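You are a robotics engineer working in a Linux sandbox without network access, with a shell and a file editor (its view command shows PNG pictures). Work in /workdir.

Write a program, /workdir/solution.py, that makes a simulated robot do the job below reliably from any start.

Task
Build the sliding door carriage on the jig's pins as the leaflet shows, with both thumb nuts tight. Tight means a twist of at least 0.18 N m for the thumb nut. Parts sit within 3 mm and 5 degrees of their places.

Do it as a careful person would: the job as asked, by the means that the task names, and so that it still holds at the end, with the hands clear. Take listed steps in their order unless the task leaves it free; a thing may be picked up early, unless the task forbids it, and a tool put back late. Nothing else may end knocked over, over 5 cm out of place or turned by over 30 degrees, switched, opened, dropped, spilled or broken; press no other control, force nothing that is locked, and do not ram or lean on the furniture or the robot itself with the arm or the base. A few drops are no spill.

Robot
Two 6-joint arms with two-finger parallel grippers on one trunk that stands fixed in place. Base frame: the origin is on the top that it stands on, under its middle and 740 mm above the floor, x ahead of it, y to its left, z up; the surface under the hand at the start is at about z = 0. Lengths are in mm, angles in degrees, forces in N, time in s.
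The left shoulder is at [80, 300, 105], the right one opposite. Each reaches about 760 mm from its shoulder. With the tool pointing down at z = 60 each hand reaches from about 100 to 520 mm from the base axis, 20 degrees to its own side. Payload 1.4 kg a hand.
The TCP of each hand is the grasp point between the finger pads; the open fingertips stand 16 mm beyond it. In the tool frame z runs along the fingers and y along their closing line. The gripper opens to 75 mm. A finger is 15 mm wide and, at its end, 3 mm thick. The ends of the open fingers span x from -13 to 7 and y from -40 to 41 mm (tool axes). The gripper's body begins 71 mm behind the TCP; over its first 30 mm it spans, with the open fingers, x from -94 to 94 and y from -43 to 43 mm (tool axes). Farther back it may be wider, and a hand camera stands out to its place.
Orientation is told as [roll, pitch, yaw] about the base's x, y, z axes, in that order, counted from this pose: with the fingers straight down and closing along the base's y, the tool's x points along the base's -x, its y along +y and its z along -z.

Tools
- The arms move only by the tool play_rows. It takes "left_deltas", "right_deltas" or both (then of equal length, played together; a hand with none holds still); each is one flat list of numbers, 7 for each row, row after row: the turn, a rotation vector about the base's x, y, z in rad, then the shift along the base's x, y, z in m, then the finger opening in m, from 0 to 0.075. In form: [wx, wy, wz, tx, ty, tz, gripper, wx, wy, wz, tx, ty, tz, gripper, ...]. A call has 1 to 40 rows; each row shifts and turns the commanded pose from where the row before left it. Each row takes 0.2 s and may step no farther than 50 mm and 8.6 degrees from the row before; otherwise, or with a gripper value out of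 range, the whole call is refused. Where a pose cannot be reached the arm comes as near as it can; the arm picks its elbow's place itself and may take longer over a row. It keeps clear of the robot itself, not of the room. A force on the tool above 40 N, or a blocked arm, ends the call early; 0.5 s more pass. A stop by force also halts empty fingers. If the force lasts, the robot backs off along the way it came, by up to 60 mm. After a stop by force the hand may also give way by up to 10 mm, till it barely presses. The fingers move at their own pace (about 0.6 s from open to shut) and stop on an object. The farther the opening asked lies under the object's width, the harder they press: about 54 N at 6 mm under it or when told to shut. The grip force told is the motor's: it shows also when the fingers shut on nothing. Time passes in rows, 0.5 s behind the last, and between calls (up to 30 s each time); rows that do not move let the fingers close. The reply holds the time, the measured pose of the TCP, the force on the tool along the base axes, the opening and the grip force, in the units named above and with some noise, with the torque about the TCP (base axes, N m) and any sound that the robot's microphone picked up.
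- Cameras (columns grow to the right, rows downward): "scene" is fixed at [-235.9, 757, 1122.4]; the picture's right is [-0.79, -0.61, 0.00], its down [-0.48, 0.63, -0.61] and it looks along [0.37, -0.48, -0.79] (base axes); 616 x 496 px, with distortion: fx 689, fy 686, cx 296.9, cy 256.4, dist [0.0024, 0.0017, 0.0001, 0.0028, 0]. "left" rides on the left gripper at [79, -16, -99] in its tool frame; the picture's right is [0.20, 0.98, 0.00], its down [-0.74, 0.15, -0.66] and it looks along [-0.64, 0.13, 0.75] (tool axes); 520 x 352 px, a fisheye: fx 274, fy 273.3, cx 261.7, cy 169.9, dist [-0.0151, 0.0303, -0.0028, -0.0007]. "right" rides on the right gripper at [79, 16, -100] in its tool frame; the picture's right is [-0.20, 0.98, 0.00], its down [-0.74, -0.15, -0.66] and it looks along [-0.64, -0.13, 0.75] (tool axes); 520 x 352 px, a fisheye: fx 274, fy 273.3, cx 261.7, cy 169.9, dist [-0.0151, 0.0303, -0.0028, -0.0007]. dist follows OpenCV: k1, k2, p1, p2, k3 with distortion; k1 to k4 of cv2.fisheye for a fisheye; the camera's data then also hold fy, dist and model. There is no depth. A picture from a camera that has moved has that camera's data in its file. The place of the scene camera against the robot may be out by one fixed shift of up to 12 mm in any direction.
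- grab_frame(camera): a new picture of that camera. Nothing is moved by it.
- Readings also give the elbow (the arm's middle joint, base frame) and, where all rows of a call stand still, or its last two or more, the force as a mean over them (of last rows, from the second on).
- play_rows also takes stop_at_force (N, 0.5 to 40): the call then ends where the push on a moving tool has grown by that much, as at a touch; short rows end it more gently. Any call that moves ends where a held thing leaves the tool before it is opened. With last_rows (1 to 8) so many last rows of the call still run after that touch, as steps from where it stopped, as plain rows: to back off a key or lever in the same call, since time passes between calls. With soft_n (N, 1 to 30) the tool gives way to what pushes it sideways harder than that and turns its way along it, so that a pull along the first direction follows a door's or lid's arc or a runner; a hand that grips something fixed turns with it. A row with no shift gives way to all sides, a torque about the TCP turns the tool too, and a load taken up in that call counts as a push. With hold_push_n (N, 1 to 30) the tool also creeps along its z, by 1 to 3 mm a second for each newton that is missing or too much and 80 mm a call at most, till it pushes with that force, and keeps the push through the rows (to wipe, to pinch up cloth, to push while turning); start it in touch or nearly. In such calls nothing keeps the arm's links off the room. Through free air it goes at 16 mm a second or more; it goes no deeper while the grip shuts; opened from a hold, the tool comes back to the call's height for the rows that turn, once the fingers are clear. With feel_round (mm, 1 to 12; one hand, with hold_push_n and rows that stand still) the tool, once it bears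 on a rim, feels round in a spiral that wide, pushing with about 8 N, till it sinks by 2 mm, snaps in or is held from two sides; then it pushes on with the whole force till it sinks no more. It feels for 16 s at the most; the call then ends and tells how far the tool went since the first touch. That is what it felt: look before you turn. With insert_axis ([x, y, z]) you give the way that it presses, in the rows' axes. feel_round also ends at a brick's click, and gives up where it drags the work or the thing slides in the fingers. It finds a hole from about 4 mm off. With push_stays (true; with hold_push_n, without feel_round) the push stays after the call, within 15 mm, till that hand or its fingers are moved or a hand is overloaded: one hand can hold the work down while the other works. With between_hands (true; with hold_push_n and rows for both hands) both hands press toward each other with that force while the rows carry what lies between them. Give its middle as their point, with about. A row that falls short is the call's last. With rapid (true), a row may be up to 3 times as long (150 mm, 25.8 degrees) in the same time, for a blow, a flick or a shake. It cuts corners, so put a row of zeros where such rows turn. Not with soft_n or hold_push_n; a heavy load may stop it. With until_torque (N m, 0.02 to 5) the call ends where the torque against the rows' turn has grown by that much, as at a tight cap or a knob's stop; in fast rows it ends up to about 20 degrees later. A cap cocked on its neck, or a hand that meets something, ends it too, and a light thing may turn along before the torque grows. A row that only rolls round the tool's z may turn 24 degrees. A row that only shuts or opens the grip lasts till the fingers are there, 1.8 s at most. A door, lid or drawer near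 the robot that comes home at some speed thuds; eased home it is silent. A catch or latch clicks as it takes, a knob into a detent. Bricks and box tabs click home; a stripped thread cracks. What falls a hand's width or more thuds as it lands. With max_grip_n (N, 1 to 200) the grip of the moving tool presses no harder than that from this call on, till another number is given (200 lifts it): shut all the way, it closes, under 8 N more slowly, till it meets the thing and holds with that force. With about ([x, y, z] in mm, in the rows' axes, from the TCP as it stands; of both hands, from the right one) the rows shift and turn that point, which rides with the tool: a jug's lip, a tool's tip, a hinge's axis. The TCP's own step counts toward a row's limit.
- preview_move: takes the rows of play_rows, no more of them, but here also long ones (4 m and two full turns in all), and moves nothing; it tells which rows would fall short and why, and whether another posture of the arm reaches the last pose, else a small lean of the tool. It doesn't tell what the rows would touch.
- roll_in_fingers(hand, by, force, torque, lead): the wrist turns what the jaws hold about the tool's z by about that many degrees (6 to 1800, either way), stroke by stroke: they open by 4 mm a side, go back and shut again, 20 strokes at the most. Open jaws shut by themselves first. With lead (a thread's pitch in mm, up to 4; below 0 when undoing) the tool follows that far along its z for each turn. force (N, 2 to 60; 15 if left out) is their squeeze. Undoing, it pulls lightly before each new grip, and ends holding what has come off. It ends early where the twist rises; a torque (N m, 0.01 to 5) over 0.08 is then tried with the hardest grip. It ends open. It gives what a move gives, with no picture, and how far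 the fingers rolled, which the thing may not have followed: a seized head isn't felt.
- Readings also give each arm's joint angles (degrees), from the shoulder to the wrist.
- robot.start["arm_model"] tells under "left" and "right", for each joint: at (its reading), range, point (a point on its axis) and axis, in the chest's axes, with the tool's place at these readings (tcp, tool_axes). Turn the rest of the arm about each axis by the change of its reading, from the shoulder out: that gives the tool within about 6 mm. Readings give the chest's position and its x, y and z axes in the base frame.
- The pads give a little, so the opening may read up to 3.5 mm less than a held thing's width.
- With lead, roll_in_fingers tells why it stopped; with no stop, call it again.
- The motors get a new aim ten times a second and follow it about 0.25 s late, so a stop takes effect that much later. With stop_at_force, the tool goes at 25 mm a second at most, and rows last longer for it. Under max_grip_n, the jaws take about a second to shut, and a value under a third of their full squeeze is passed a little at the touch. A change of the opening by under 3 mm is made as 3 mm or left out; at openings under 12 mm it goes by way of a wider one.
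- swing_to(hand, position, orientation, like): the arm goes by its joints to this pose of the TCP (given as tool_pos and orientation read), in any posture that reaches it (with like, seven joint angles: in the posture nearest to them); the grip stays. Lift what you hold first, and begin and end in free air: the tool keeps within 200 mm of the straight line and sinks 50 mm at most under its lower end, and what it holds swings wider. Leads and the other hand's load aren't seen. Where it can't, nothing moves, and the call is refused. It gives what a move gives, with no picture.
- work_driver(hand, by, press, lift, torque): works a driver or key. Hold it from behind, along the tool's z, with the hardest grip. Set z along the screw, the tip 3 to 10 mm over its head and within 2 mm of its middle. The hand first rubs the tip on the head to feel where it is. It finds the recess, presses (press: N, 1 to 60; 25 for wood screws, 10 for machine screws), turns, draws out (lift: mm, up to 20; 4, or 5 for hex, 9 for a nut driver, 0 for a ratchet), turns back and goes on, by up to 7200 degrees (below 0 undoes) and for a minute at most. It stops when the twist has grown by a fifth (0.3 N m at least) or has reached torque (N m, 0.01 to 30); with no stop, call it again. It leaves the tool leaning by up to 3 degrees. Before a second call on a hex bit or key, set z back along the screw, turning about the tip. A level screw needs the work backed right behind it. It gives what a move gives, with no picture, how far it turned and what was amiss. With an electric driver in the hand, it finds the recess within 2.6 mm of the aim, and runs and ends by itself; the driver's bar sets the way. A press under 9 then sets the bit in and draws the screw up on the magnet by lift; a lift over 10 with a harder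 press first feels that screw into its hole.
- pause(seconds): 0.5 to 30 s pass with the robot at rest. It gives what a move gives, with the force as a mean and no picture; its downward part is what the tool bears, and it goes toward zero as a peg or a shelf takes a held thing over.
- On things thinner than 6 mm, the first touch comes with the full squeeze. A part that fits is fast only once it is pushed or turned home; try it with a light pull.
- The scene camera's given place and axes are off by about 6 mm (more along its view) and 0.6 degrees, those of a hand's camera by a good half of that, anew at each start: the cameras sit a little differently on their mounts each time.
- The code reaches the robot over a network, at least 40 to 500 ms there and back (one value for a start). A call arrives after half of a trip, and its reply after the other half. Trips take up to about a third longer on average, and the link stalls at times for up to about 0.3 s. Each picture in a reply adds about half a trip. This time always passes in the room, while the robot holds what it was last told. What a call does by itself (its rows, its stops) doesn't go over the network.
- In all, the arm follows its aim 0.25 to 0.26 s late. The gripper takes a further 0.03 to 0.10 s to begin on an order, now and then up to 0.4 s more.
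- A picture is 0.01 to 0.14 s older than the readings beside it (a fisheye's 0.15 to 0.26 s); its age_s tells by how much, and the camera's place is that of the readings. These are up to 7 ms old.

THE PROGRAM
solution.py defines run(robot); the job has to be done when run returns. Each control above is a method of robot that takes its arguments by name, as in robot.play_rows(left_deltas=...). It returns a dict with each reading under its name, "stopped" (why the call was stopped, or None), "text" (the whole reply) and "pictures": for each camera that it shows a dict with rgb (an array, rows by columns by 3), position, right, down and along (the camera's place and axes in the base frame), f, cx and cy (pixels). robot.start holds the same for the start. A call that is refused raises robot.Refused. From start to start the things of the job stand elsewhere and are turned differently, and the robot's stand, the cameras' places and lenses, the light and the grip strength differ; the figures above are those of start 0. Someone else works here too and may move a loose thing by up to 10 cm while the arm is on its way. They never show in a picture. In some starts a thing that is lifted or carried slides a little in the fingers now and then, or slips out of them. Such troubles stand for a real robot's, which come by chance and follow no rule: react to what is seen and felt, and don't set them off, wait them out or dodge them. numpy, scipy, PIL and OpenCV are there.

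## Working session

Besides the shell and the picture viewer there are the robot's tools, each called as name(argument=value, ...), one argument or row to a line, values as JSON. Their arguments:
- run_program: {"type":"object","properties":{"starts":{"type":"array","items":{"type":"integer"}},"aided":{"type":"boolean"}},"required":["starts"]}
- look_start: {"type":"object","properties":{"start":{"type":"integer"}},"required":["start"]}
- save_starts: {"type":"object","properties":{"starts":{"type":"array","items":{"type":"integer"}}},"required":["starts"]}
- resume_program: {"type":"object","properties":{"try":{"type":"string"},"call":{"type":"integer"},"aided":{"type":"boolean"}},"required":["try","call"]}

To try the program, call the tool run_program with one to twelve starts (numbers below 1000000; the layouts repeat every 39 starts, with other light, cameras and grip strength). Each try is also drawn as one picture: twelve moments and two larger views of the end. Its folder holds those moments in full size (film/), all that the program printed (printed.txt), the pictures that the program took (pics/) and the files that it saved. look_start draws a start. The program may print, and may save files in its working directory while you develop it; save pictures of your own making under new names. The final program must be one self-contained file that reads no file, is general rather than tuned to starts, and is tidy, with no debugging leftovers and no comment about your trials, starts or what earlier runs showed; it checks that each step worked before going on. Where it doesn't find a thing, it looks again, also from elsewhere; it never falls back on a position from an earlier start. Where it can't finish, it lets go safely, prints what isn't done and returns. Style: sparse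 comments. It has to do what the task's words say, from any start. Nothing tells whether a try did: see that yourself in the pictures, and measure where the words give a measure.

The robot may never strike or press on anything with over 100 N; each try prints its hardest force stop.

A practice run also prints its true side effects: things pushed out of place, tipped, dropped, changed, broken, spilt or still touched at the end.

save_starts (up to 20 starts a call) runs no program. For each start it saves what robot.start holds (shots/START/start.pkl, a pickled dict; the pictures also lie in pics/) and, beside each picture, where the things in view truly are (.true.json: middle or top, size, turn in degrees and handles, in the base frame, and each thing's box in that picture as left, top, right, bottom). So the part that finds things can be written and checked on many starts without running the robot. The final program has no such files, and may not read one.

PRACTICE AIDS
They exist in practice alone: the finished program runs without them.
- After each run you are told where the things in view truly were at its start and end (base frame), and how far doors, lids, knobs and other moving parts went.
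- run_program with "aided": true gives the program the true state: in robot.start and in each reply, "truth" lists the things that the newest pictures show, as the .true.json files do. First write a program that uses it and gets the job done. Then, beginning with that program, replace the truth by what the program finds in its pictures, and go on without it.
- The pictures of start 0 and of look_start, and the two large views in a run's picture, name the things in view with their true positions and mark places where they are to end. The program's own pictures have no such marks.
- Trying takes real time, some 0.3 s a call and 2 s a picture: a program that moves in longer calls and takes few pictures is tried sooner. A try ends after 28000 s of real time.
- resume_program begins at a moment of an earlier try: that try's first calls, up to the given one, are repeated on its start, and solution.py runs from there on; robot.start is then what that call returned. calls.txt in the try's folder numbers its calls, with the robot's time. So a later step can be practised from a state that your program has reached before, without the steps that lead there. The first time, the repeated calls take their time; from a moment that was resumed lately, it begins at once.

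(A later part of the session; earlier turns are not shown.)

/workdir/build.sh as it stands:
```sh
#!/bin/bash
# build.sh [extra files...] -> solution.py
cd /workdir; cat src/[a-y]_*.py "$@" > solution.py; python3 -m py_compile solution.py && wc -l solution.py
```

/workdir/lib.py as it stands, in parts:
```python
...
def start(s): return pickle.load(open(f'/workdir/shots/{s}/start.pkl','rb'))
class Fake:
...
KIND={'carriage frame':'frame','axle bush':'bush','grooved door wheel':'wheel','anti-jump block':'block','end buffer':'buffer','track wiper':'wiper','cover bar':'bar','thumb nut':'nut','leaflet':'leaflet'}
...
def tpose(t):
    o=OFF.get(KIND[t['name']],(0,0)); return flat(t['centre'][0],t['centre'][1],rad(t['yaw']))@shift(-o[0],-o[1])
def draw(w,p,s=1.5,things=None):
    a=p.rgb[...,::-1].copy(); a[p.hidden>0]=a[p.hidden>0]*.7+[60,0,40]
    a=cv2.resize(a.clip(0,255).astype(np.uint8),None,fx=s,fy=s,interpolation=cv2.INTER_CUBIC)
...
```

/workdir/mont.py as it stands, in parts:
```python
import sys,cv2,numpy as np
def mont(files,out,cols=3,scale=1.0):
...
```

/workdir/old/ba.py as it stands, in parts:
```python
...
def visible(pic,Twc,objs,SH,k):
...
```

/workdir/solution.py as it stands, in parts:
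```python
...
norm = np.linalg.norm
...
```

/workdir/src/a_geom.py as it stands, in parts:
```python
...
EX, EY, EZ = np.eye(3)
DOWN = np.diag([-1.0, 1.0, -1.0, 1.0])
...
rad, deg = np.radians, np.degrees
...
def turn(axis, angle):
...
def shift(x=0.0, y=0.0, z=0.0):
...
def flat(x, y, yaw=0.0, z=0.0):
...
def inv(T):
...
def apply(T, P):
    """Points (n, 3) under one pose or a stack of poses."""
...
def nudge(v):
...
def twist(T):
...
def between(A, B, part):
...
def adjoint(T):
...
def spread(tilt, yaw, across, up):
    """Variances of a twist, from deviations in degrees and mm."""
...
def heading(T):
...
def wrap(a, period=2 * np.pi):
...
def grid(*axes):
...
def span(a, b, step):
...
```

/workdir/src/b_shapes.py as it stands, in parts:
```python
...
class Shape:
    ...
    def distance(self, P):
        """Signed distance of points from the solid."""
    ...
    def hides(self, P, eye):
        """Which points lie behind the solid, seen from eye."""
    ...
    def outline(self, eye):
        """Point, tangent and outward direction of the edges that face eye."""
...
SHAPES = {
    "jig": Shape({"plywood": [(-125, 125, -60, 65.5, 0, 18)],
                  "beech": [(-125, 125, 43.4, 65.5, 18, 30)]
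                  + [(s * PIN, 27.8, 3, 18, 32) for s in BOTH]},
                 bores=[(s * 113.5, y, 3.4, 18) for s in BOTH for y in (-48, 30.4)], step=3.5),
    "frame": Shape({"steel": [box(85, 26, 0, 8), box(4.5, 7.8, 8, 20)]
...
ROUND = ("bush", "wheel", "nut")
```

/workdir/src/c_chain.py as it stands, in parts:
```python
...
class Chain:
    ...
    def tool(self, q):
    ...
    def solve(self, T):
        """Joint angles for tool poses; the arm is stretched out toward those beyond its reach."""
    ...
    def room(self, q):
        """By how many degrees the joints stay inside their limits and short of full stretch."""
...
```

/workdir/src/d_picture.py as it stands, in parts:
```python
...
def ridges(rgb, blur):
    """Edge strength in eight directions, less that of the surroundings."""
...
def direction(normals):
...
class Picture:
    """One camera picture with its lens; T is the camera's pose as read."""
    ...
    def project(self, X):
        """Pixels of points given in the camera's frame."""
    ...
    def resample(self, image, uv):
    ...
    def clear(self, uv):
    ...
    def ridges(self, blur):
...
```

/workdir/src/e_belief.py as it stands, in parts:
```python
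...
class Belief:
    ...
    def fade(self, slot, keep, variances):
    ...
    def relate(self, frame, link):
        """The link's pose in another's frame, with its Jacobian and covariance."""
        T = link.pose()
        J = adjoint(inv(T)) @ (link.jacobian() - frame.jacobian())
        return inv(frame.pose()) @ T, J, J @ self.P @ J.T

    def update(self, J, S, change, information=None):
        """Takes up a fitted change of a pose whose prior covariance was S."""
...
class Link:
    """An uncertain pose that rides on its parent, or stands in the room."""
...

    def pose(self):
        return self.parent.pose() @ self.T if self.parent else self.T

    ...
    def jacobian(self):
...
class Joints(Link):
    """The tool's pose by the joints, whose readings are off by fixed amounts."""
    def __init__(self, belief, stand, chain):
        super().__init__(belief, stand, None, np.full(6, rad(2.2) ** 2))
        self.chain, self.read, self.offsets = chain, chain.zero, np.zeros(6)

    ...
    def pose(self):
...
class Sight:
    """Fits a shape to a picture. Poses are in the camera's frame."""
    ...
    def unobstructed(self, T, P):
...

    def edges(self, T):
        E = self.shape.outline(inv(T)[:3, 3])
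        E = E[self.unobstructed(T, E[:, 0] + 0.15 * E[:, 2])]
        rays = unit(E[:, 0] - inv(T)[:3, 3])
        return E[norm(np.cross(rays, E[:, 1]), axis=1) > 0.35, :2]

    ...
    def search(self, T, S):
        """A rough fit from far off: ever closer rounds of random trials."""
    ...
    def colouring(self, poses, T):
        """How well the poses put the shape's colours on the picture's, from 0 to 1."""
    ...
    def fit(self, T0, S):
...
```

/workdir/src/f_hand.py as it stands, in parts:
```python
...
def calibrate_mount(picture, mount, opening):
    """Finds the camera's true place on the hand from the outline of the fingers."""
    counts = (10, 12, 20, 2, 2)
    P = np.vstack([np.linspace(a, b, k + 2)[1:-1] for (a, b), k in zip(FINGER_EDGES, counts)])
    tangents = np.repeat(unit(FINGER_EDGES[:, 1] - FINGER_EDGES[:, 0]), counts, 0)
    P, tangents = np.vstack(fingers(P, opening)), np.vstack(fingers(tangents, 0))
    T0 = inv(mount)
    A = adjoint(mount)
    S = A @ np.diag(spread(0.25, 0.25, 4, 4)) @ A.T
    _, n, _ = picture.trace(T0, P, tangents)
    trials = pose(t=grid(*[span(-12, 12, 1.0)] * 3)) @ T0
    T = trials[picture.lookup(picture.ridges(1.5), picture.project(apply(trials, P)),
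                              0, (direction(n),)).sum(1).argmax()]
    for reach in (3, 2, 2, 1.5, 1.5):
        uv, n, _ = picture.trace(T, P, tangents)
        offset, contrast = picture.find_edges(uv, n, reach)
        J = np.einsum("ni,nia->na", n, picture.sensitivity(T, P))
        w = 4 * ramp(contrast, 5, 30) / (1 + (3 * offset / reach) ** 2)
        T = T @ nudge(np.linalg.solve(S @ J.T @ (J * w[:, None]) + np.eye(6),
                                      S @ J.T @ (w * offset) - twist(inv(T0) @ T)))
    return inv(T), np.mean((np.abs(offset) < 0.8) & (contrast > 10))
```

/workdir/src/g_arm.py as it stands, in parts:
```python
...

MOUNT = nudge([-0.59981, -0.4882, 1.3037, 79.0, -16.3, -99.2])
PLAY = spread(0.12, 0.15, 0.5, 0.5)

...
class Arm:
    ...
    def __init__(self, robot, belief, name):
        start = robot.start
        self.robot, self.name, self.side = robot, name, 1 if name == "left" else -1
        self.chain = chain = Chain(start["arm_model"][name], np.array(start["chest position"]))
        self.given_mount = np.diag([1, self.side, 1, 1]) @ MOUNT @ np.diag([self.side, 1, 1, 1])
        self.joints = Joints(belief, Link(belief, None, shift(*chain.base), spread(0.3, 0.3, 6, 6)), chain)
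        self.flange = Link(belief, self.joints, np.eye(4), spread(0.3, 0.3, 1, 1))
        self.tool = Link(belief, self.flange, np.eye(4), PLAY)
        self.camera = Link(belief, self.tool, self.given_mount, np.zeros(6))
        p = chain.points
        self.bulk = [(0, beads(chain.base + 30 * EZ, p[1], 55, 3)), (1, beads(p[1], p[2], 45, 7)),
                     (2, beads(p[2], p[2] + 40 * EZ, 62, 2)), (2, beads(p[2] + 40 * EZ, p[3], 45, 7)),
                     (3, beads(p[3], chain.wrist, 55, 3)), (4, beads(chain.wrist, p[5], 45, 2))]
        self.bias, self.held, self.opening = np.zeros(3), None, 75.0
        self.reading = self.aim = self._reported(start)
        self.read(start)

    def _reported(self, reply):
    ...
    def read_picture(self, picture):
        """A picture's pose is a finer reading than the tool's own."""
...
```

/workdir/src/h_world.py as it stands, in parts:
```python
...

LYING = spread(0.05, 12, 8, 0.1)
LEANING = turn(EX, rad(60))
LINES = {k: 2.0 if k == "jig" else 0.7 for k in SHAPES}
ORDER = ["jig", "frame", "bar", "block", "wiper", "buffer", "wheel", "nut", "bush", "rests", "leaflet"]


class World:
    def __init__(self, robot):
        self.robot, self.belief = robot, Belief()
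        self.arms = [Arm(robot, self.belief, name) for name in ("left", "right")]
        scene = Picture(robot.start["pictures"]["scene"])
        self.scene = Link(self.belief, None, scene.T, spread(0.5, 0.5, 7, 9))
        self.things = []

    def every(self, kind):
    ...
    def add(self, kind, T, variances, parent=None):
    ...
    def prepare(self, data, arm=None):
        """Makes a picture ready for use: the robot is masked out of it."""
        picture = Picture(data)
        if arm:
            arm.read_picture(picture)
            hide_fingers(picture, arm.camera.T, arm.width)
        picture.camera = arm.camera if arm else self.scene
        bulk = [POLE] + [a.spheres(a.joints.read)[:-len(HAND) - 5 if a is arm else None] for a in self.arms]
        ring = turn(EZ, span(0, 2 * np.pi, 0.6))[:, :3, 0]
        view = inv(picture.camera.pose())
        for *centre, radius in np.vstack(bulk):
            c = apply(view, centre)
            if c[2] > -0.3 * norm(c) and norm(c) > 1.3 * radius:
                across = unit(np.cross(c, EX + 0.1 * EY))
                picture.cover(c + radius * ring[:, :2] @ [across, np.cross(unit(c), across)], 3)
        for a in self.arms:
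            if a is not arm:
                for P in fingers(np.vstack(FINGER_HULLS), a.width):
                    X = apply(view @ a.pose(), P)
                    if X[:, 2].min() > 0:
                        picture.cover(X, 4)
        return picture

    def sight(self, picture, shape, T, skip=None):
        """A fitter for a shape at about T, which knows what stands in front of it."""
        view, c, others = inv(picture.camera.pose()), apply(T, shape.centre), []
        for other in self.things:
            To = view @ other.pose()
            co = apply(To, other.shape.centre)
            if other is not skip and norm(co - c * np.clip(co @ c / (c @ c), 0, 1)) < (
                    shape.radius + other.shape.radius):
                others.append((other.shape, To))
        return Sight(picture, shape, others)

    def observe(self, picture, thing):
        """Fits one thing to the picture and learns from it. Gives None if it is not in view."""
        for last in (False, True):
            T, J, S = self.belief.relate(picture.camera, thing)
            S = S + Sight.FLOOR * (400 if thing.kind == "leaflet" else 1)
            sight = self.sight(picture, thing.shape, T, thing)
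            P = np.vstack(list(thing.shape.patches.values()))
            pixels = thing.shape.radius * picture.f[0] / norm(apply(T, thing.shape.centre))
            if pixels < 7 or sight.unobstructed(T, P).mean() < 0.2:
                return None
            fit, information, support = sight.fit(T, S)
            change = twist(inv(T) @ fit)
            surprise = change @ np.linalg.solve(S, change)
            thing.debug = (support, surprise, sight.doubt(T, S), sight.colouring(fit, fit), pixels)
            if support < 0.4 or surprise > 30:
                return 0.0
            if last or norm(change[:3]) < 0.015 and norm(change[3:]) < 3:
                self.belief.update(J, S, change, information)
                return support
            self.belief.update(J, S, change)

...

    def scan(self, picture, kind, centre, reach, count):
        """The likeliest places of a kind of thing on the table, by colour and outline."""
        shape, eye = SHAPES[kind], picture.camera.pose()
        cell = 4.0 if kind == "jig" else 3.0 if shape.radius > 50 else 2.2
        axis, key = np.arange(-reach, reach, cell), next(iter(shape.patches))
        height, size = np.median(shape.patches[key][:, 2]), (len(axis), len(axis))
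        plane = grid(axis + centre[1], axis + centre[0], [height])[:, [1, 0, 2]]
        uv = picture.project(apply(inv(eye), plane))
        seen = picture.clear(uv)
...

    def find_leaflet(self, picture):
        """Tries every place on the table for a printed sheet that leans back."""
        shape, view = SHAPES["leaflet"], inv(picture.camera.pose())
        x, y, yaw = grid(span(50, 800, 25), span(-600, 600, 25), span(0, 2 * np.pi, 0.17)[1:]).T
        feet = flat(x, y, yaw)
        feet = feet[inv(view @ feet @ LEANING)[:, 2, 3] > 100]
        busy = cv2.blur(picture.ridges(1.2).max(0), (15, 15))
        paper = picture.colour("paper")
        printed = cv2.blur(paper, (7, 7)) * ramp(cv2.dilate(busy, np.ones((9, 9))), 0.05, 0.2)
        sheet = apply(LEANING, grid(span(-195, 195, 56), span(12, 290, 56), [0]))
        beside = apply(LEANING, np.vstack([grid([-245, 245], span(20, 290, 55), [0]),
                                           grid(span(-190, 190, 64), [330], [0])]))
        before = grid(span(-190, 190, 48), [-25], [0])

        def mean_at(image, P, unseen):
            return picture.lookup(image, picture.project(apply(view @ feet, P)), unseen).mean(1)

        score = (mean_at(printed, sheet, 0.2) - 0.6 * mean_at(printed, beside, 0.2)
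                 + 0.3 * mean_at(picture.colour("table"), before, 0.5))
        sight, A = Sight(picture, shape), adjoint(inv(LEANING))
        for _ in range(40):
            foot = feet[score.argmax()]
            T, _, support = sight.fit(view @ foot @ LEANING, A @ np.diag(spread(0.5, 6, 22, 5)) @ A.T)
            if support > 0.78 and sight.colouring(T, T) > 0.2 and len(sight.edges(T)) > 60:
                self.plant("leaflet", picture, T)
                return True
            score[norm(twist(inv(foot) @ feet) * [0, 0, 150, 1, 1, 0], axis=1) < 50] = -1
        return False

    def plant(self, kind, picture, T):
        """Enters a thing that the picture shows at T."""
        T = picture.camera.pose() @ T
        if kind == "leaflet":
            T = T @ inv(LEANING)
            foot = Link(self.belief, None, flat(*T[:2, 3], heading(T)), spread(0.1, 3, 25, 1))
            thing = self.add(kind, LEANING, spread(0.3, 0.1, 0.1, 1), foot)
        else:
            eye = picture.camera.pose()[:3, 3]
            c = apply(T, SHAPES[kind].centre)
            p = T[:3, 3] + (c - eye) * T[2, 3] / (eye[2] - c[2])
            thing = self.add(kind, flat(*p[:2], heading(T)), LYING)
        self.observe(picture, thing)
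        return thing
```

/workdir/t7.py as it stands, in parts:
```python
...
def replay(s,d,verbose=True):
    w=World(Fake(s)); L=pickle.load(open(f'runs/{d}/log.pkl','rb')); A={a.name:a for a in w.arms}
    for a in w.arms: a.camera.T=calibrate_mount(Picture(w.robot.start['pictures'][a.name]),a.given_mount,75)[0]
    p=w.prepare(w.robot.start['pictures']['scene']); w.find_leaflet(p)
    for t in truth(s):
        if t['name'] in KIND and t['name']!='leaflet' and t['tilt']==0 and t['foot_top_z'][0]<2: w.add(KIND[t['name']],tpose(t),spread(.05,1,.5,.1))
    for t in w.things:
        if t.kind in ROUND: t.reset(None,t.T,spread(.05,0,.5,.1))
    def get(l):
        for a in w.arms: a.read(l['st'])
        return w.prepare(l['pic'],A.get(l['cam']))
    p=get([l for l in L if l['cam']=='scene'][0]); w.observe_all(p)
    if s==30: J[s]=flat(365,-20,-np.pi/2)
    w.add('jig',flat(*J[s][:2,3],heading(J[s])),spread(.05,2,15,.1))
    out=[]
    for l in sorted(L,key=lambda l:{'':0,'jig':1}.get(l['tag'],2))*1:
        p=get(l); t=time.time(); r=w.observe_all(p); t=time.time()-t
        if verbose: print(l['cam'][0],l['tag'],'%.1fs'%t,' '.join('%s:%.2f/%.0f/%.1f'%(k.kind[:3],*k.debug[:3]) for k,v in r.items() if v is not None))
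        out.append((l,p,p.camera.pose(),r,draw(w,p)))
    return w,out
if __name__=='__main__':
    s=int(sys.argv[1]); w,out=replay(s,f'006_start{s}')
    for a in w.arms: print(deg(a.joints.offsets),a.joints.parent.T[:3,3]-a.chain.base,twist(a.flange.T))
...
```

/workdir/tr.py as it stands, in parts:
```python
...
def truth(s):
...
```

```bash
cd /workdir; cat > t12.py <<'E'
from lib import *
import re
for s in (0,):
    L=pickle.load(open(f'runs/007_start{s}/log.pkl','rb')); c=World(Fake(s)).arms[0].chain
    for i,l in enumerate(L):
        if l['tag'] not in('press','step') or 12<i<30 or i>100: continue
        g=lambda k: np.array(eval(re.search('left_'+k+r': (\[.*?\])',l['text']).group(1)))
        q=g('joint angles')[[0,1,3,4,5,6]]
        print(l['tag'],q,deg(l['q'])-q,g('tool_pos'),g('tool_pos')-c.tool(rad(q))[:3,3],g('orientation'),g('elbow'))
print(L[100]['text'])
E
python3 t12.py
```

```text
step [ 0.5 16.3 94.  70.2 89.9  0.1] [ 0.03 -0.05 -0.04 -0.01  0.    0.03] [358.8 296.8  90.1] [ 0.2  -0.17  0.38] [-0.1  0.4 -0.4] [154.1 299.  358. ]
step [ 0.7 16.3 94.  70.2 90.4  0.2] [-0.06  0.   -0.06  0.07  0.    0.04] [358.6 297.6  90. ] [-0.    0.3   0.27] [ 0.4  0.5 -0.4] [154.1 299.  358. ]
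step [ 0.7 16.3 94.  70.3 90.6  0.7] [-0.02 -0.08  0.06  0.03 -0.   -0.01] [357.8 297.6  90. ] [-0.39  0.09  0.19] [0.6 0.6 0. ] [154.1 299.  358. ]
step [ 0.8 16.3 94.  70.4 90.7  0.7] [ 0.04 -0.07  0.03  0.06  0.1   0.05] [357.4 297.3  90.2] [-0.37  0.02  0.31] [ 0.8  0.7 -0.1] [154.1 299.  358. ]
step [ 0.9 16.2 94.  70.4 90.7  0.8] [-0.07  0.02  0.01  0.08 -0.   -0.07] [357.4 297.1  90.3] [-0.39  0.42 -0.08] [ 0.7  0.7 -0.1] [154.1 299.  359. ]
step [ 1.  16.2 94.  70.8 91.3  1.3] [-0.02  0.03  0.02 -0.01 -0.02 -0.01] [356.1 297.6  90.5] [-0.04  0.05 -0.22] [1.3 1.  0.3] [153.9 298.  358.9]
step [ 1.  16.2 94.1 70.7 91.3  1.3] [-0.02  0.08 -0.1   0.06 -0.02 -0.01] [356.3 297.6  90.3] [0.21 0.05 0.02] [1.3 1.  0.3] [153.9 298.  358.9]
step [ 1.  16.4 94.  71.4 91.5  1.7] [-0.03 -0.05  0.05 -0.05  0.06 -0.03] [353.6 298.2  90.3] [-0.    0.33  0.01] [1.6 1.7 0.7] [154.1 298.1 358.1]
step [ 0.9 16.5 93.8 71.4 91.4  1.7] [ 0.06 -0.   -0.01 -0.04  0.06  0.06] [354.7 297.9  90.5] [ 0.19 -0.18  0.  ] [1.5 1.6 0.8] [154.9 297.9 358.2]
step [ 1.  16.5 93.7 71.4 91.5  1.6] [ 0.02  0.07  0.02  0.06 -0.04  0.02] [354.6 297.7  90.5] [-0.38 -0.22 -0.35] [1.5 1.7 0.6] [154.9 297.9 358.2]
step [ 1.  16.5 93.7 71.3 91.2  1.3] [-0.03 -0.    0.05 -0.01 -0.03 -0.03] [355.2 297.4  90.6] [-0.18  0.13 -0.16] [1.2 1.5 0.3] [154.9 297.9 358.2]
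press [ -8.1   6.6 114.7  58.   89.1  -7.7] [ 0.01  0.02  0.09 -0.08  0.01  0.01] [307.1 338.4  49.9] [-0.14 -0.05 -0.42] [-0.8 -0.8  0.4] [110.1 307.  367.2]
press [ -8.1   6.8 114.9  57.6  89.1  -7.7] [ 0.09 -0.06  0.01  0.07  0.01  0.1 ] [307.4 338.   48.8] [-0.22 -0.5   0.27] [-0.8 -0.8  0.4] [111.  306.8 367.1]
press [ -8.2   7.  115.2  57.2  89.1  -7.7] [ 0.06 -0.12  0.12 -0.08  0.01  0.06] [307.2 338.6  46.4] [-0.16 -0.3  -0.  ] [-0.8 -0.8  0.5] [111.  306.8 367.1]
press [ -8.2   7.2 115.4  56.8  89.1  -7.7] [-0.04 -0.06 -0.05 -0.06 -0.01 -0.03] [308.3 339.2  45. ] [0.59 0.25 0.38] [-0.8 -0.9  0.5] [112.1 308.  367.2]
press [ -8.2   7.4 115.7  56.2  89.1  -7.8] [-0.11  0.05  0.01 -0.03  0.   -0.  ] [308.3 339.6  42.1] [-0.02  0.48 -0.25] [-0.8 -0.8  0.5] [114.1 307.9 367.2]
press [ -8.2   7.4 116.   55.9  89.1  -7.8] [ 0.02 -0.04  0.07 -0.01  0.    0.03] [307.6 338.9  41. ] [-0.28 -0.16 -0.1 ] [-0.8 -0.8  0.4] [114.1 307.9 367.2]
press [ -8.2   7.6 116.5  55.3  89.1  -7.8] [ 0.    0.02 -0.    0.01  0.02  0.01] [307.3 339.   38.1] [-0.03  0.02 -0.06] [-0.8 -0.7  0.4] [114.1 307.9 367.2]
press [ -8.2   7.7 116.7  55.   89.1  -7.8] [-0.05 -0.02 -0.03 -0.03  0.   -0.05] [307.6 339.3  37. ] [0.28 0.32 0.14] [-0.8 -0.8  0.4] [115.  308.1 367.1]
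press [ -8.2   8.  116.9  54.5  89.1  -7.8] [-0.07  0.05 -0.05  0.02  0.02 -0.07] [308.  339.5  34.6] [ 0.1   0.44 -0.02] [-0.8 -0.7  0.4] [116.  307.9 365.8]
press [ -8.2   8.1 117.3  54.   89.1  -7.8] [ 0.01  0.03 -0.03  0.02  0.02  0.02] [307.6 339.   32.5] [ 0.04 -0.01 -0.  ] [-0.8 -0.7  0.4] [117.2 308.  366.1]
press [ -8.3   8.2 117.7  53.5  89.1  -7.8] [ 0.06 -0.02 -0.05  0.09  0.02 -0.04] [307.1 339.2  30.7] [-0.03 -0.19  0.31] [-0.8 -0.7  0.4] [117.2 308.  366.1]
press [ -8.3   8.4 117.8  53.2  89.1  -7.8] [ 0.03  0.02 -0.05  0.06  0.02 -0.06] [307.6 339.4  29.2] [ 0.06 -0.05  0.16] [-0.8 -0.7  0.4] [118.  307.9 366.1]
press [ -8.2   8.6 118.1  52.6  89.1  -7.8] [-0.01 -0.05  0.03  0.04  0.   -0.  ] [307.8 339.1  26.9] [-0.28  0.01  0.1 ] [-0.8 -0.8  0.4] [119.1 308.1 366. ]
press [ -8.3   8.7 118.5  52.   89.1  -7.9] [-0.03  0.04  0.    0.08  0.   -0.03] [307.6 339.7  24.5] [-0.42  0.1  -0.14] [-0.8 -0.8  0.4] [119.2 308.9 366.3]
press [ -8.2   8.9 118.9  51.6  89.1  -7.9] [-0.03  0.05 -0.1   0.07  0.02  0.07] [307.3 339.2  22.4] [0.19 0.18 0.18] [-0.8 -0.7  0.4] [119.8 309.  366. ]
press [ -8.2   9.3 119.   51.1  89.1  -7.9] [ 0.05 -0.08  0.04 -0.03  0.    0.06] [308.1 338.9  20.1] [ 0.08 -0.25  0.18] [-0.8 -0.8  0.3] [121.9 309.1 366. ]
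press [ -8.3   9.3 119.2  50.8  89.1  -7.9] [ 0.03 -0.01  0.11 -0.07  0.    0.03] [307.7 339.4  18.7] [-0.3  -0.19 -0.35] [-0.8 -0.8  0.4] [121.9 309.1 366. ]
press [ -8.3   9.3 119.3  50.6  89.1  -7.9] [ 0.03 -0.02  0.12 -0.08 -0.01  0.03] [307.9 339.4  18.2] [-0.33 -0.23 -0.38] [-0.8 -0.9  0.4] [121.9 309.1 366. ]
press [ -8.2   9.3 119.3  50.6  89.1  -7.9] [-0.05 -0.02  0.12 -0.08 -0.01  0.05] [307.9 339.3  18.2] [-0.4   0.11 -0.38] [-0.8 -0.9  0.4] [121.9 309.1 366. ]
press [ -8.2   9.4 119.3  50.6  89.1  -7.9] [ 0.01 -0.12  0.1  -0.05 -0.01  0.11] [308.  339.   18.3] [-0.15 -0.17  0.12] [-0.8 -0.9  0.4] [121.9 309.1 366. ]
press [ -8.2   9.4 119.4  50.5  89.1  -7.9] [ 0.01 -0.07  0.01 -0.02 -0.01  0.12] [308.1 339.   18. ] [ 0.13 -0.15  0.22] [-0.8 -0.9  0.4] [122. 309. 365.]
press [ -8.3   9.2 119.6  50.3  89.1  -7.9] [ 0.03 -0.08  0.03 -0.02 -0.04  0.04] [307.9 339.3  18. ] [ 0.07 -0.27  0.22] [-0.8 -1.1  0.4] [121.2 309.1 366.1]
press [ -8.3   9.2 119.6  50.3  89.1  -7.9] [ 0.03 -0.08  0.03 -0.02 -0.04  0.04] [307.9 339.3  18. ] [ 0.07 -0.27  0.22] [-0.8 -1.1  0.4] [121.2 309.1 366.1]
press [ -8.2   9.2 119.6  50.2  89.1  -7.9] [-0.01 -0.05  0.05  0.03 -0.04  0.1 ] [308.  339.   17.8] [-0.32 -0.2   0.08] [-0.8 -1.1  0.4] [121.2 309.1 366.1]
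press [ -8.2   9.  119.8  50.   89.1  -7.9] [-0.08 -0.02  0.03  0.02 -0.06  0.02] [308.  339.3  17.7] [-0.25  0.11 -0.03] [-0.8 -1.3  0.4] [121.2 309.1 366.1]
press [ -8.2   9.  119.8  50.   89.1  -7.9] [-0.03  0.    0.03 -0.   -0.07 -0.02] [308.1 339.1  17.6] [-0.15 -0.09 -0.13] [-0.8 -1.3  0.3] [121.2 309.1 366.1]
time: 90.5
left_tool_pos: [308.1, 339.1, 17.6]
left_orientation: [-0.8, -1.3, 0.3]
left_ft_force: [-0.1, 0.7, 16.3]
left_torque: [0.01, 0.06, -0.06]
left_gripper_width: 0.0
left_grasp_force: 41.1
left_joint angles: [-8.2, 9.0, 0.0, 119.8, 50.0, 89.1, -7.9]
left_elbow: [121.2, 309.1, 366.1]
right_tool_pos: [397.0, -296.1, 122.2]
right_orientation: [0.3, 1.4, 0.1]
right_ft_force: [0.0, -0.1, -0.4]
right_torque: [-0.02, 0.0, -0.03]
right_gripper_width: 75.0
right_grasp_force: 0.0
right_joint angles: [0.4, 26.0, 0.0, 73.5, 81.9, 89.7, 0.4]
right_elbow: [196.1, -298.8, 342.1]
left joints allow a turn about the tool's z of: [110.0, -130.0]
chest position: [0.0, -0.0, 104.9]
chest axes: [[1.0, 0.0, 0.0002], [0.0, 1.0, 0.0002], [-0.0002, -0.0002, 1.0]]
```

```bash
cd /workdir; cat > t12.py <<'E'
from lib import *
for d,s in (('005_start4',4),('006_start0',0),('006_start9',9)):
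    w=World(Fake(s)); L=pickle.load(open(f'runs/{d}/log.pkl','rb'))
    for a in w.arms:
        R=[]
        for l in L:
            if l['cam']!=a.name: continue
            Tp=Picture(l['pic']).T@inv(a.given_mount); Tr=a._reported(l['st']); q=rad(np.array(l['st'][a.name+'_joint angles'])[[0,1,3,4,5,6]]); Tj=a.chain.tool(q)
            R.append(np.r_[Tp[:3,3]-Tr[:3,3],Tp[:3,3]-Tj[:3,3],Tr[:3,3]-Tj[:3,3],deg(a.chain.solve(Tp)-q),deg(twist(inv(Tp)@Tr)[:3])])
        if len(R)>3:
            R=np.array(R); print(d,a.name,len(R)); print(np.median(R,0)); print(1.48*np.median(np.abs(R-np.median(R,0)),0))
print({k:v for k,v in L[3]['pic'].items() if k!='rgb'})
E
python3 t12.py
```

```text
005_start4 left 16
[-0.08  0.34 -0.11 -0.11  0.31 -0.1   0.03 -0.12 -0.03 -0.05  0.09 -0.04  0.08 -0.03 -0.09 -0.02 -0.09 -0.05]
[0.19 0.17 0.17 0.32 0.32 0.23 0.34 0.22 0.14 0.08 0.07 0.04 0.05 0.05 0.07 0.06 0.03 0.03]
005_start4 right 65
[ 0.11  1.05 -0.41  0.24  1.12 -0.38  0.11  0.    0.04  0.12  0.18 -0.14  0.03 -0.03  0.16  0.01 -0.09 -0.04]
[0.13 0.18 0.15 0.26 0.23 0.22 0.22 0.23 0.21 0.06 0.12 0.13 0.09 0.05 0.06 0.06 0.05 0.04]
006_start0 left 8
[-0.31  0.03 -0.09 -0.49  0.06 -0.02  0.01  0.05  0.09  0.05 -0.05  0.03 -0.02  0.07  0.04  0.01  0.02  0.01]
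[0.34 0.26 0.09 0.37 0.08 0.22 0.29 0.21 0.2  0.08 0.09 0.09 0.08 0.03 0.08 0.05 0.08 0.04]
006_start0 right 8
[-1.    0.55 -0.19 -1.04  0.64  0.08  0.    0.11  0.22  0.2  -0.2   0.23 -0.04  0.02  0.17  0.02  0.01 -0.02]
[0.17 0.17 0.23 0.36 0.14 0.14 0.18 0.18 0.17 0.04 0.03 0.06 0.05 0.08 0.1  0.09 0.04 0.03]
006_start9 left 8
[-0.38  0.08  0.06 -0.25  0.14  0.39  0.17  0.14  0.28 -0.03 -0.03 -0.05  0.09  0.03 -0.01  0.03 -0.06  0.  ]
[0.08 0.28 0.13 0.13 0.34 0.11 0.22 0.09 0.3  0.04 0.05 0.05 0.03 0.02 0.05 0.02 0.05 0.03]
006_start9 right 8
[-1.07  0.24 -0.35 -1.03  0.41 -0.06  0.06  0.04  0.17  0.11 -0.14  0.14  0.    0.01  0.14  0.04  0.   -0.01]
[0.15 0.15 0.21 0.24 0.26 0.26 0.23 0.19 0.33 0.07 0.06 0.17 0.07 0.06 0.09 0.03 0.04 0.05]
{'position': array([151.6, 285.3, 246.1]), 'right': array([-0.2 ,  0.98, -0.  ]), 'down': array([0.74, 0.15, 0.66]), 'along': array([ 0.64,  0.13, -0.75]), 'f': 274.0, 'cx': 261.7, 'cy': 169.9, 'fy': 273.3, 'dist': array([-0.02,  0.03, -0.  , -0.  ]), 'model': 'fisheye', 'age_s': 0.224}
```

```bash
cd /workdir
python3 - <<'E'
from lib import *
J=pickle.load(open('jigs.pkl','rb'))
import collections
D=collections.defaultdict(list)
for s in range(39):
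    for t in truth(s):
        if t['name'] in KIND and t['name']!='leaflet':
            c=np.array(t['centre'][:2]); D[KIND[t['name']]].append([*c,min(norm(c-(60,300)),norm(c-(60,-300))),t['tilt'],t['foot_top_z'][0]])
for k,v in D.items(): v=np.array(v); print(k,len(v),v.min(0),v.max(0),np.sort(v[:,2])[-4:],np.sort(v[:,2])[:4],(v[:,3]>1).sum(),(v[:,4]>2).sum())
mont([cv2.imread(sorted(glob.glob(f'shots/{s}/pics/*scene.png'))[0]) for s in (6,25)],'v/a.png',2,1.2)
E
```

```text
frame 39 [ 109.   -178.    168.15    0.     -1.  ] [526.   701.   515.32  10.    10.  ] [425.46 496.46 501.4  515.32] [168.15 176.46 176.98 186.45] 8 3
bush 78 [ 135.   -483.     97.95    0.      0.  ] [702.   485.   665.42   0.     0.  ] [527.28 580.78 587.58 665.42] [ 97.95 118.07 136.12 158.76] 0 0
wheel 78 [  98.   -544.    127.61    0.      0.  ] [761.   598.   745.26   0.     0.  ] [547.17 553.37 605.22 745.26] [127.61 159.54 161.79 166.74] 0 0
block 39 [ 113.   -553.    159.67    0.      0.  ] [567.   117.   507.83   0.     0.  ] [459.24 487.55 496.58 507.83] [159.67 179.98 181.18 205.57] 0 0
buffer 39 [  14.   -441.    135.96    0.      0.  ] [541.   268.   507.33   0.     0.  ] [469.72 474.83 483.19 507.33] [135.96 146.71 192.77 199.06] 0 0
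wiper 39 [-159.   -185.    100.08    0.      0.  ] [581.   573.   528.89   0.     0.  ] [513.57 523.78 524.25 528.89] [100.08 152.   173.   195.82] 0 0
bar 39 [ 121.   -501.    148.92    0.      0.  ] [603.   178.   546.42   5.    10.  ] [482.87 486.54 519.   546.42] [148.92 150.76 161.97 169.16] 2 2
nut 77 [ 131. -492.  126.    0.    0.] [589.   616.   607.65   0.     0.  ] [524.32 533.54 539.33 607.65] [126.   160.55 168.72 172.47] 0 0
```

View /workdir/v/a.png

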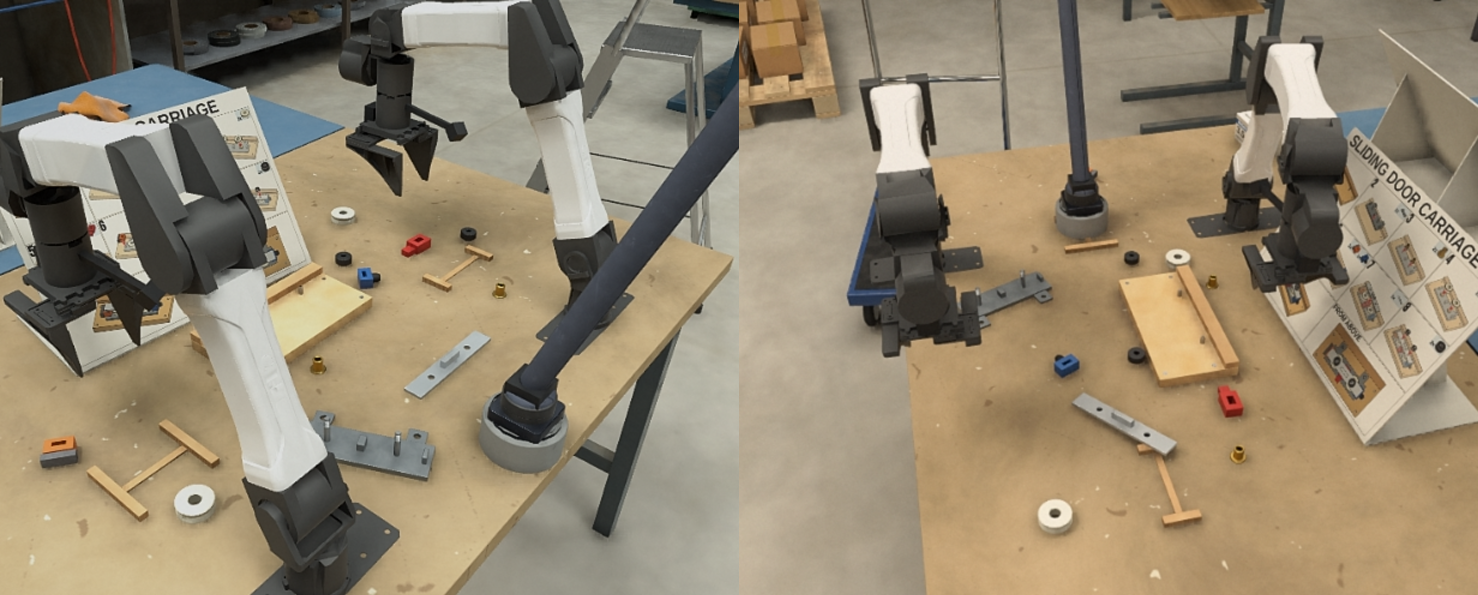

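```bash
cd /workdir; python3 - <<'E'
from lib import *
for s in range(39):
    o=[]
    for t in truth(s):
        if t['name'] in KIND and t['name']!='leaflet':
            c=np.array(t['centre'][:2]); r=min(norm(c-(60,300)),norm(c-(60,-300)))
            if r>535 or r<140 or c[0]<90: o.append((KIND[t['name']],t['centre'][:2],round(r),t['yaw']))
    n=sum(t['name'] in KIND for t in truth(s))
    if o or n!=12: print(s,n,o)
w=World(Fake(25)); a=w.arms[0]
for t in (0,10,20,30,35,40,45,50,60,70):
  print(t,[max([r for r in range(300,800,2) if a.chain.room(a.chain.solve(shift(*a.chain.base)@shift(r,0,20)@turn(EY,-rad(t))@turn(EZ,rad(y))@DOWN))>m] or [0]) for y in (0,45,90,115) for m in (0,2)])
print(a.chain.points,a.chain.axes,deg(a.chain.limits),a.chain.wrist,deg(a.chain.straight))
E
```

```text
0 12 [('bush', [640.0, 270.0], 581, 88.0)]
2 12 [('bush', [176.0, 278.0], 118, -34.0), ('wheel', [574.0, 505.0], 553, -53.0)]
6 12 [('bush', [191.0, -263.0], 136, -174.0)]
7 12 [('buffer', [122.0, -179.0], 136, -178.0)]
10 11 []
13 12 [('wheel', [595.0, -231.0], 539, 25.0)]
16 12 [('wheel', [590.0, -436.0], 547, -166.0)]
20 12 [('bar', [603.0, -361.0], 546, 103.0)]
23 12 [('nut', [186.0, 301.0], 126, 34.0)]
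25 12 [('bush', [608.0, 88.0], 588, -179.0), ('wheel', [653.0, -179.0], 605, 125.0), ('wiper', [-159.0, 45.0], 336, -131.0)]
27 12 [('wiper', [160.0, 296.0], 100, -122.0)]
34 11 [('wheel', [161.0, -222.0], 128, -9.0)]
37 12 [('bush', [147.0, 255.0], 98, 91.0), ('nut', [589.0, -1.0], 608, 45.0)]
38 12 [('bush', [702.0, 125.0], 665, -135.0), ('wheel', [761.0, -47.0], 745, -102.0), ('buffer', [14.0, -92.0], 213, 179.0), ('nut', [564.0, -108.0], 539, -76.0)]
0 [464, 462, 476, 474, 506, 504, 526, 524]
10 [508, 506, 520, 518, 552, 550, 572, 568]
20 [552, 550, 564, 562, 596, 594, 614, 612]
30 [596, 594, 608, 606, 638, 636, 656, 654]
35 [618, 616, 630, 628, 658, 656, 676, 674]
40 [640, 638, 650, 648, 678, 676, 694, 692]
45 [660, 658, 670, 668, 696, 694, 712, 710]
50 [680, 678, 690, 688, 712, 710, 726, 724]
60 [716, 714, 722, 720, 740, 738, 750, 748]
70 [744, 742, 748, 746, 758, 756, 766, 762]
[[ 59.9 300.1  64. ]
 [ 79.5 295.9 104.9]
 [189.1 272.7 344. ]
 [434.8 220.8 367.4]
 [472.4 212.8 292.8]
 [433.3 221.1 258.1]] [[ 0.    0.   -1.  ]
 [ 0.21  0.98  0.  ]
 [ 0.21  0.98  0.  ]
 [ 0.21  0.98  0.  ]
 [ 0.98 -0.21 -0.01]
 [ 0.01 -0.    1.  ]] [[-148.  173.]
 [ -88.  118.]
 [   2.  175.]
 [ -88.   88.]
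 [   2.  178.]
 [-118.  118.]] [433.78 220.97 293.35] 13.748655831427563
```

```bash
cd /workdir; python3 - <<'E'
s=open('src/h_world.py').read()
a=s.index('    def scan(self'); b=s.index('    def find_leaflet')
new='''    def candidates(self, picture, kind, count):
        """Fits of a kind of thing at its likeliest places: (rating, pose in the camera's frame)."""
        shape, view = SHAPES[kind], inv(picture.camera.pose())
        middle = shift(*next(iter(shape.patches.values())).mean(0)[:2])
        flips = [0] if kind in ROUND + ("bar",) else [0, np.pi]
        if picture.plan is None:
            picture.plan = Plan(picture, self)
        for place in picture.plan.scan(kind, count):
            if any(t.kind == kind and t.shape.distance(apply(inv(t.pose()) @ place, shape.centre)) < 6
                   for t in self.things):
                continue
            fits = []
            for T in view @ place @ middle @ turn(EZ, flips) @ inv(middle):
                sight = self.sight(picture, shape, T)
                T, _, support = sight.fit(T, np.diag(lying(kind, 4)) + Sight.FLOOR)
                fits.append((support, sight.colouring(T, T), sight.share(T), sight.size(T), T))
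            yield max(fits, key=lambda f: f[0] + f[1])

'''
s=s[:a]+new+s[b:]
s=s.replace('''LYING = spread(0.05, 12, 8, 0.1)
''','').replace('''LINES = {k: 2.0 if k == "jig" else 0.7 for k in SHAPES}
''','')
s=s.replace('''class World:''','''def lying(kind, across):
    """How little is known of a thing on the table; the long ones may lie on their rests."""
    if kind in ("frame", "bar"):
        return spread(4, across, across, 4)
    return spread(0.1, 0 if kind in ROUND else across * (0.5 if kind == "jig" else 2), across, 0.1)


class Plan:
    """A picture redrawn as seen from straight above."""

    CELL, HEIGHT, PAD = 2.5, 14.0, 70

    def __init__(self, picture, world):
        self.picture, self.eye = picture, picture.camera.pose()[:3, 3]
        xs, ys = (np.arange(lo, hi, self.CELL) for lo, hi in TABLE)
        plane = grid(ys, xs, [self.HEIGHT]).reshape(len(ys), len(xs), 3)[..., [1, 0, 2]]
        uv, seen = world.visible(picture, plane[::2, ::2])
        seen = np.kron(seen, np.ones((2, 2), bool))
        x, y, w, h = cv2.boundingRect(seen.astype(np.uint8))
        crop = np.s_[y:y + max(h, 1), x:x + max(w, 1)]
        self.plane, self.seen = plane[crop], seen[crop]
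        self.uv = picture.project(apply(inv(picture.camera.pose()), self.plane))
        self.lines = ridges(picture.resample(picture.rgb, self.uv), 1.2) * self.seen

    def colour(self, name):
        return np.where(self.seen, self.picture.resample(self.picture.colour(name), self.uv), np.float32(0.15))

    def scan(self, kind, count):
        """The likeliest places of a kind of thing, by colour and outline."""
        shape = SHAPES[kind]
        key = next(iter(shape.patches))
        height = np.median(shape.patches[key][:, 2])
        colours = {name: self.colour(name) for name in shape.patches}
        stride = 1 + int(shape.radius / 28)
        strength = cv2.blur(colours[key], (2 * stride + 1,) * 2)[::stride, ::stride]
        cells = np.argsort(-strength, None)[:min(4000, (strength > 0.25).sum())]
        i, j = np.multiply(np.unravel_index(cells, strength.shape), stride)
        width = self.seen.shape[1] + 2 * self.PAD
        cells = ((i + self.PAD) * width + j + self.PAD)[:, None]
        colours = {name: np.pad(c, self.PAD, constant_values=0.15).ravel() for name, c in colours.items()}
        lines = np.pad(self.lines, [(0, 0)] + [(self.PAD,) * 2] * 2).reshape(8, -1)
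        rim = shape.edges[(np.abs(shape.edges[:, 0, 2] - height) < 3) & (shape.edges[:, 1, 2] == 0)]
        rim = rim[::1 + len(rim) // 120]
        around = grid(*[span(-shape.radius - 25, shape.radius + 25, 4)] * 2, [2.0])
        around = around[np.abs(shape.distance(around) - 11) < 6]

        def under(T, P, most=60):
            return cells + np.round(apply(T, P[::1 + len(P) // most]) / self.CELL).astype(int) @ (1, width, 0)

        def rate(T):
            layers = direction(apply(T, np.cross(EZ, rim[:, 1])))
            return (sum(colours[name][under(T, P)].mean(1) * (1 if name == key else 0.25)
                        for name, P in shape.patches.items()) - colours[key][under(T, around)].mean(1)
                    + lines[layers, under(T, rim[:, 0], 999)].mean(1) * (2 if kind == "jig" else 0.7))

        yaws = [0.0] if kind in ROUND else span(0, 2 * np.pi, min(0.3, 10 / shape.radius))[1:]
        scores = np.array([rate(T) for T in turn(EZ, yaws)])
        best = scores.max(0)
        places = self.eye + (self.plane[i, j] - self.eye) * (self.eye[2] - height) / (self.eye[2] - self.HEIGHT)
        for _ in range(count):
            if best.max(initial=0) < 0.2:
                return
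            k = best.argmax()
            yield flat(*places[k, :2], yaws[scores[:, k].argmax()])
            best[norm(places - places[k], axis=1) < max(25, shape.radius / 2)] = 0


class World:''')
s=s.replace('''LEANING =''','''TABLE = (-300, 850), (-800, 800)
LEANING =''')
s=s.replace('''        if arm:
            arm.read_picture(picture)
''','''        if arm:
''')
s=s.replace('''picture.camera = arm.camera if arm else self.scene
''','''picture.camera, picture.plan = arm.camera if arm else self.scene, None
''')
s=s.replace('''    def sight(self, picture''','''    def visible(self, picture, P):
        """The pixels of points in the room, and whether they are plain to see."""
        eye = picture.camera.pose()
        X = apply(inv(eye), P)
        uv = picture.project(X)
        seen = picture.clear(uv) & (norm(X, axis=-1) < (2.6 if picture.fisheye else 3) * picture.f[0])
        for leaflet in self.every("leaflet"):
            view = inv(leaflet.pose())
            seen[seen] = ~leaflet.shape.hides(apply(view, P[seen]), apply(view, eye[:3, 3]))
        return uv, seen

    def sight(self, picture''')
s=s.replace('''            P = np.vstack(list(thing.shape.patches.values()))
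            pixels = thing.shape.radius * picture.f[0] / norm(apply(T, thing.shape.centre))
            if pixels < 7 or sight.unobstructed(T, P).mean() < 0.2:
''','''            if sight.size(T) < 7 or sight.share(T) < 0.2:
''').replace('sight.colouring(fit, fit), pixels)','sight.colouring(fit, fit), sight.size(T))')
s=s.replace('heading(T)), LYING)','heading(T)), lying(kind, 12))')
open('src/h_world.py','w').write(s)
s=open('src/e_belief.py').read()
s=s.replace('''    def edges(self, T):''','''    def share(self, T):
        """How much of the shape's top is in view."""
        return self.unobstructed(T, np.vstack(list(self.shape.patches.values()))).mean()

    def size(self, T):
        return self.shape.radius * self.picture.f[0] / norm(apply(T, self.shape.centre))

    def edges(self, T):''')
s=s.replace("np.full(6, rad(2.2) ** 2)","rad([0.6, 1.0, 0.8, 2.5, 2.0, 3.2]) ** 2")
open('src/e_belief.py','w').write(s)
s=open('src/g_arm.py').read()
s=s.replace("MOUNT = nudge([-0.59981, -0.4882, 1.3037, 79.0, -16.3, -99.2])\n","")
a=s.index('        self.given_mount ='); b=s.index('        p = chain.points')
s=s[:a]+'''        self.joints = Joints(belief, Link(belief, None, shift(*chain.base), spread(0.3, 0.3, 13, 10)), chain)
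        self.flange = Link(belief, self.joints, np.eye(4), spread(0.3, 0.3, 1.5, 1.5))
        self.tool = Link(belief, self.flange, np.eye(4), PLAY)
'''+s[b:]
a=s.index('        self.bias, self.held'); b=s.index('    def pose(self)')
s=s[:a]+'''        self.held, self.opening, self.reading = None, 75.0, np.eye(4)
        self.read(start)
        self.aim = self.reading
        picture = Picture(start["pictures"][name])
        mount = calibrate_mount(picture, inv(self.reading) @ picture.T, self.width)
        self.camera = Link(belief, self.tool, mount, np.zeros(6))
        _, J, S = belief.relate(None, self.tool)
        belief.update(J, S, np.zeros(6), np.diag([0, 0, 0, 1, 1, 1]) / 6 ** 2)

    def read(self, reply):
        R = Rotation.from_euler("xyz", reply[self.name + "_orientation"], degrees=True).as_matrix()
        T = pose(R, reply[self.name + "_tool_pos"]) @ DOWN
        moved = twist(inv(self.reading) @ T)
        way = norm(moved[3:]) + 200 * norm(moved[:3])
        keep = np.exp(-max(way - 0.7, 0) / 60) * (0.8 if way > 1.2 else 1)
        self.tool.T = between(np.eye(4), self.tool.T, keep)
        self.tool.belief.fade(self.tool.slot, keep, (1 - keep ** 2) * PLAY)
        self.reading, self.joints.read = T, self.chain.solve(T)
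        self.width = reply[self.name + "_gripper_width"]
        self.force = np.array(reply[self.name + "_ft_force"])
        self.torque = np.array(reply[self.name + "_torque"])

'''+s[b:]
open('src/g_arm.py','w').write(s)
s=open('src/f_hand.py').read()
s=s.replace("return inv(T), np.mean((np.abs(offset) < 0.8) & (contrast > 10))","return inv(T)")
open('src/f_hand.py','w').write(s)
s=open('src/e_belief.py').read()
s=s.replace('''        """The link's pose in another's frame, with its Jacobian and covariance."""
        T = link.pose()
        J = adjoint(inv(T)) @ (link.jacobian() - frame.jacobian())
        return inv(frame.pose()) @ T, J, J @ self.P @ J.T
''','''        """The link's pose in another's frame or the room's, with its Jacobian and covariance."""
        T = link.pose()
        J = adjoint(inv(T)) @ (link.jacobian() - (frame.jacobian() if frame else 0))
        return inv(frame.pose()) @ T if frame else T, J, J @ self.P @ J.T
''')
open('src/e_belief.py','w').write(s)
s=open('t7.py').read()
s=s.replace("    for a in w.arms: a.camera.T=calibrate_mount(Picture(w.robot.start['pictures'][a.name]),a.given_mount,75)[0]\n","")
s=s.replace("out.append((l,p,p.camera.pose(),r,draw(w,p)))","out.append((l,p,p.camera.pose(),r,draw(w,p) if verbose else None)); p._ridges={}; p._colours={}")
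open('t7.py','w').write(s)
E
cat > t11.py <<'E'
from t7 import *
R=[]
for s in map(int,sys.argv[2:]):
    w,out=replay(s,f'006_start{s}',False); jig=w.every('jig')[0]; keep=w.things
    w.things=[t for t in keep if t.kind in('jig','leaflet')]; rs=w.add('rests',np.eye(4),np.zeros(6),jig); full=w.things
    TT=[(KIND[t['name']],tpose(t)) for t in truth(s) if t['name'] in KIND]+[('jig',jig.pose())]; tt=time.time(); n=0
    for i,(l,p,C,r,_) in enumerate(out):
        if i==1 or i%2 and i<8: continue
        p.camera=Link(w.belief,None,C,np.zeros(6)); n+=1
        for kind in ORDER[:9]:
            w.things=full if kind!='jig' else [t for t in full if t.kind=='leaflet']
            for k,(sup,col,share,size,T) in enumerate(w.candidates(p,kind,3)):
                Tw=C@T; e=[(norm(Tw[:2,3]-U[:2,3]),0 if kind in ROUND else abs(deg(wrap(heading(Tw)-heading(U),np.pi if kind=='bar' else 2*np.pi)))) for kk,U in TT if kk==kind]
                e=min(e) if e else (999,0); sh=SHAPES[kind]
                R.append((s,i,kind,k,sup,col,share,size,*e,Tw,cv2.getRectSubPix(p.rgb[...,::-1].astype(np.uint8),(60,60) if sh.radius<50 else (160,160),tuple(np.clip(p.project(apply(T,sh.centre)),0,600).tolist()))))
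        p._ridges={}; p._colours={}; p.plan=None
    print(s,n,(time.time()-tt)/n,flush=True)
pickle.dump(R,open(sys.argv[1],'wb'))
E
export OMP_NUM_THREADS=1 OPENBLAS_NUM_THREADS=1; timeout 250 python3 -m cProfile -s tottime t11.py d0.pkl 0 | head -30
```

```text
0 14 2.490905233791896
         7602707 function calls (7532470 primitive calls) in 40.525 seconds

   Ordered by: internal time

   ncalls  tottime  percall  cumtime  percall filename:lineno(function)
   246025   10.174    0.000   10.174    0.000 {method 'reduce' of 'numpy.ufunc' objects}
    45860    5.877    0.000    7.016    0.000 <string>:404(project)
    79476    2.252    0.000    2.379    0.000 <string>:56(apply)
     1946    1.886    0.001    2.400    0.001 <string>:713(_windows)
    10392    1.669    0.000    7.356    0.001 <string>:441(clear)
     5684    1.659    0.000    4.609    0.001 <string>:460(find_edges)
      323    0.994    0.003    2.658    0.008 <string>:508(_likeness)
     3732    0.867    0.000    8.302    0.002 <string>:445(lookup)
     3794    0.855    0.000    1.899    0.001 <string>:911(rate)
    12615    0.759    0.000    1.910    0.000 <string>:208(hides)
       89    0.625    0.007    1.262    0.014 <string>:359(ridges)
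    45972    0.587    0.000    0.587    0.000 <string>:392(_radial)
     1147    0.583    0.001    0.583    0.001 {GaussianBlur}
     5866    0.556    0.000    0.556    0.000 {remap}
   113069    0.549    0.000    0.549    0.000 {method 'astype' of 'numpy.ndarray' objects}
     6552    0.527    0.000    0.527    0.000 {transform}
   164609    0.467    0.000    0.467    0.000 _methods.py:98(_clip)
     1068    0.465    0.000   12.341    0.012 <string>:688(refine)
    14124    0.363    0.000    0.931    0.000 <string>:437(_index)
      509    0.351    0.001   19.644    0.039 <string>:655(search)
     2683    0.339    0.000    2.997    0.001 <string>:520(colour)
     1340    0.321    0.000    0.321    0.000 {method 'argsort' of 'numpy.ndarray' objects}
    13216    0.292    0.000    0.403    0.000 <string>:908(under)
    30212    0.257    0.000    3.245    0.000 _methods.py:117(_mean)
```

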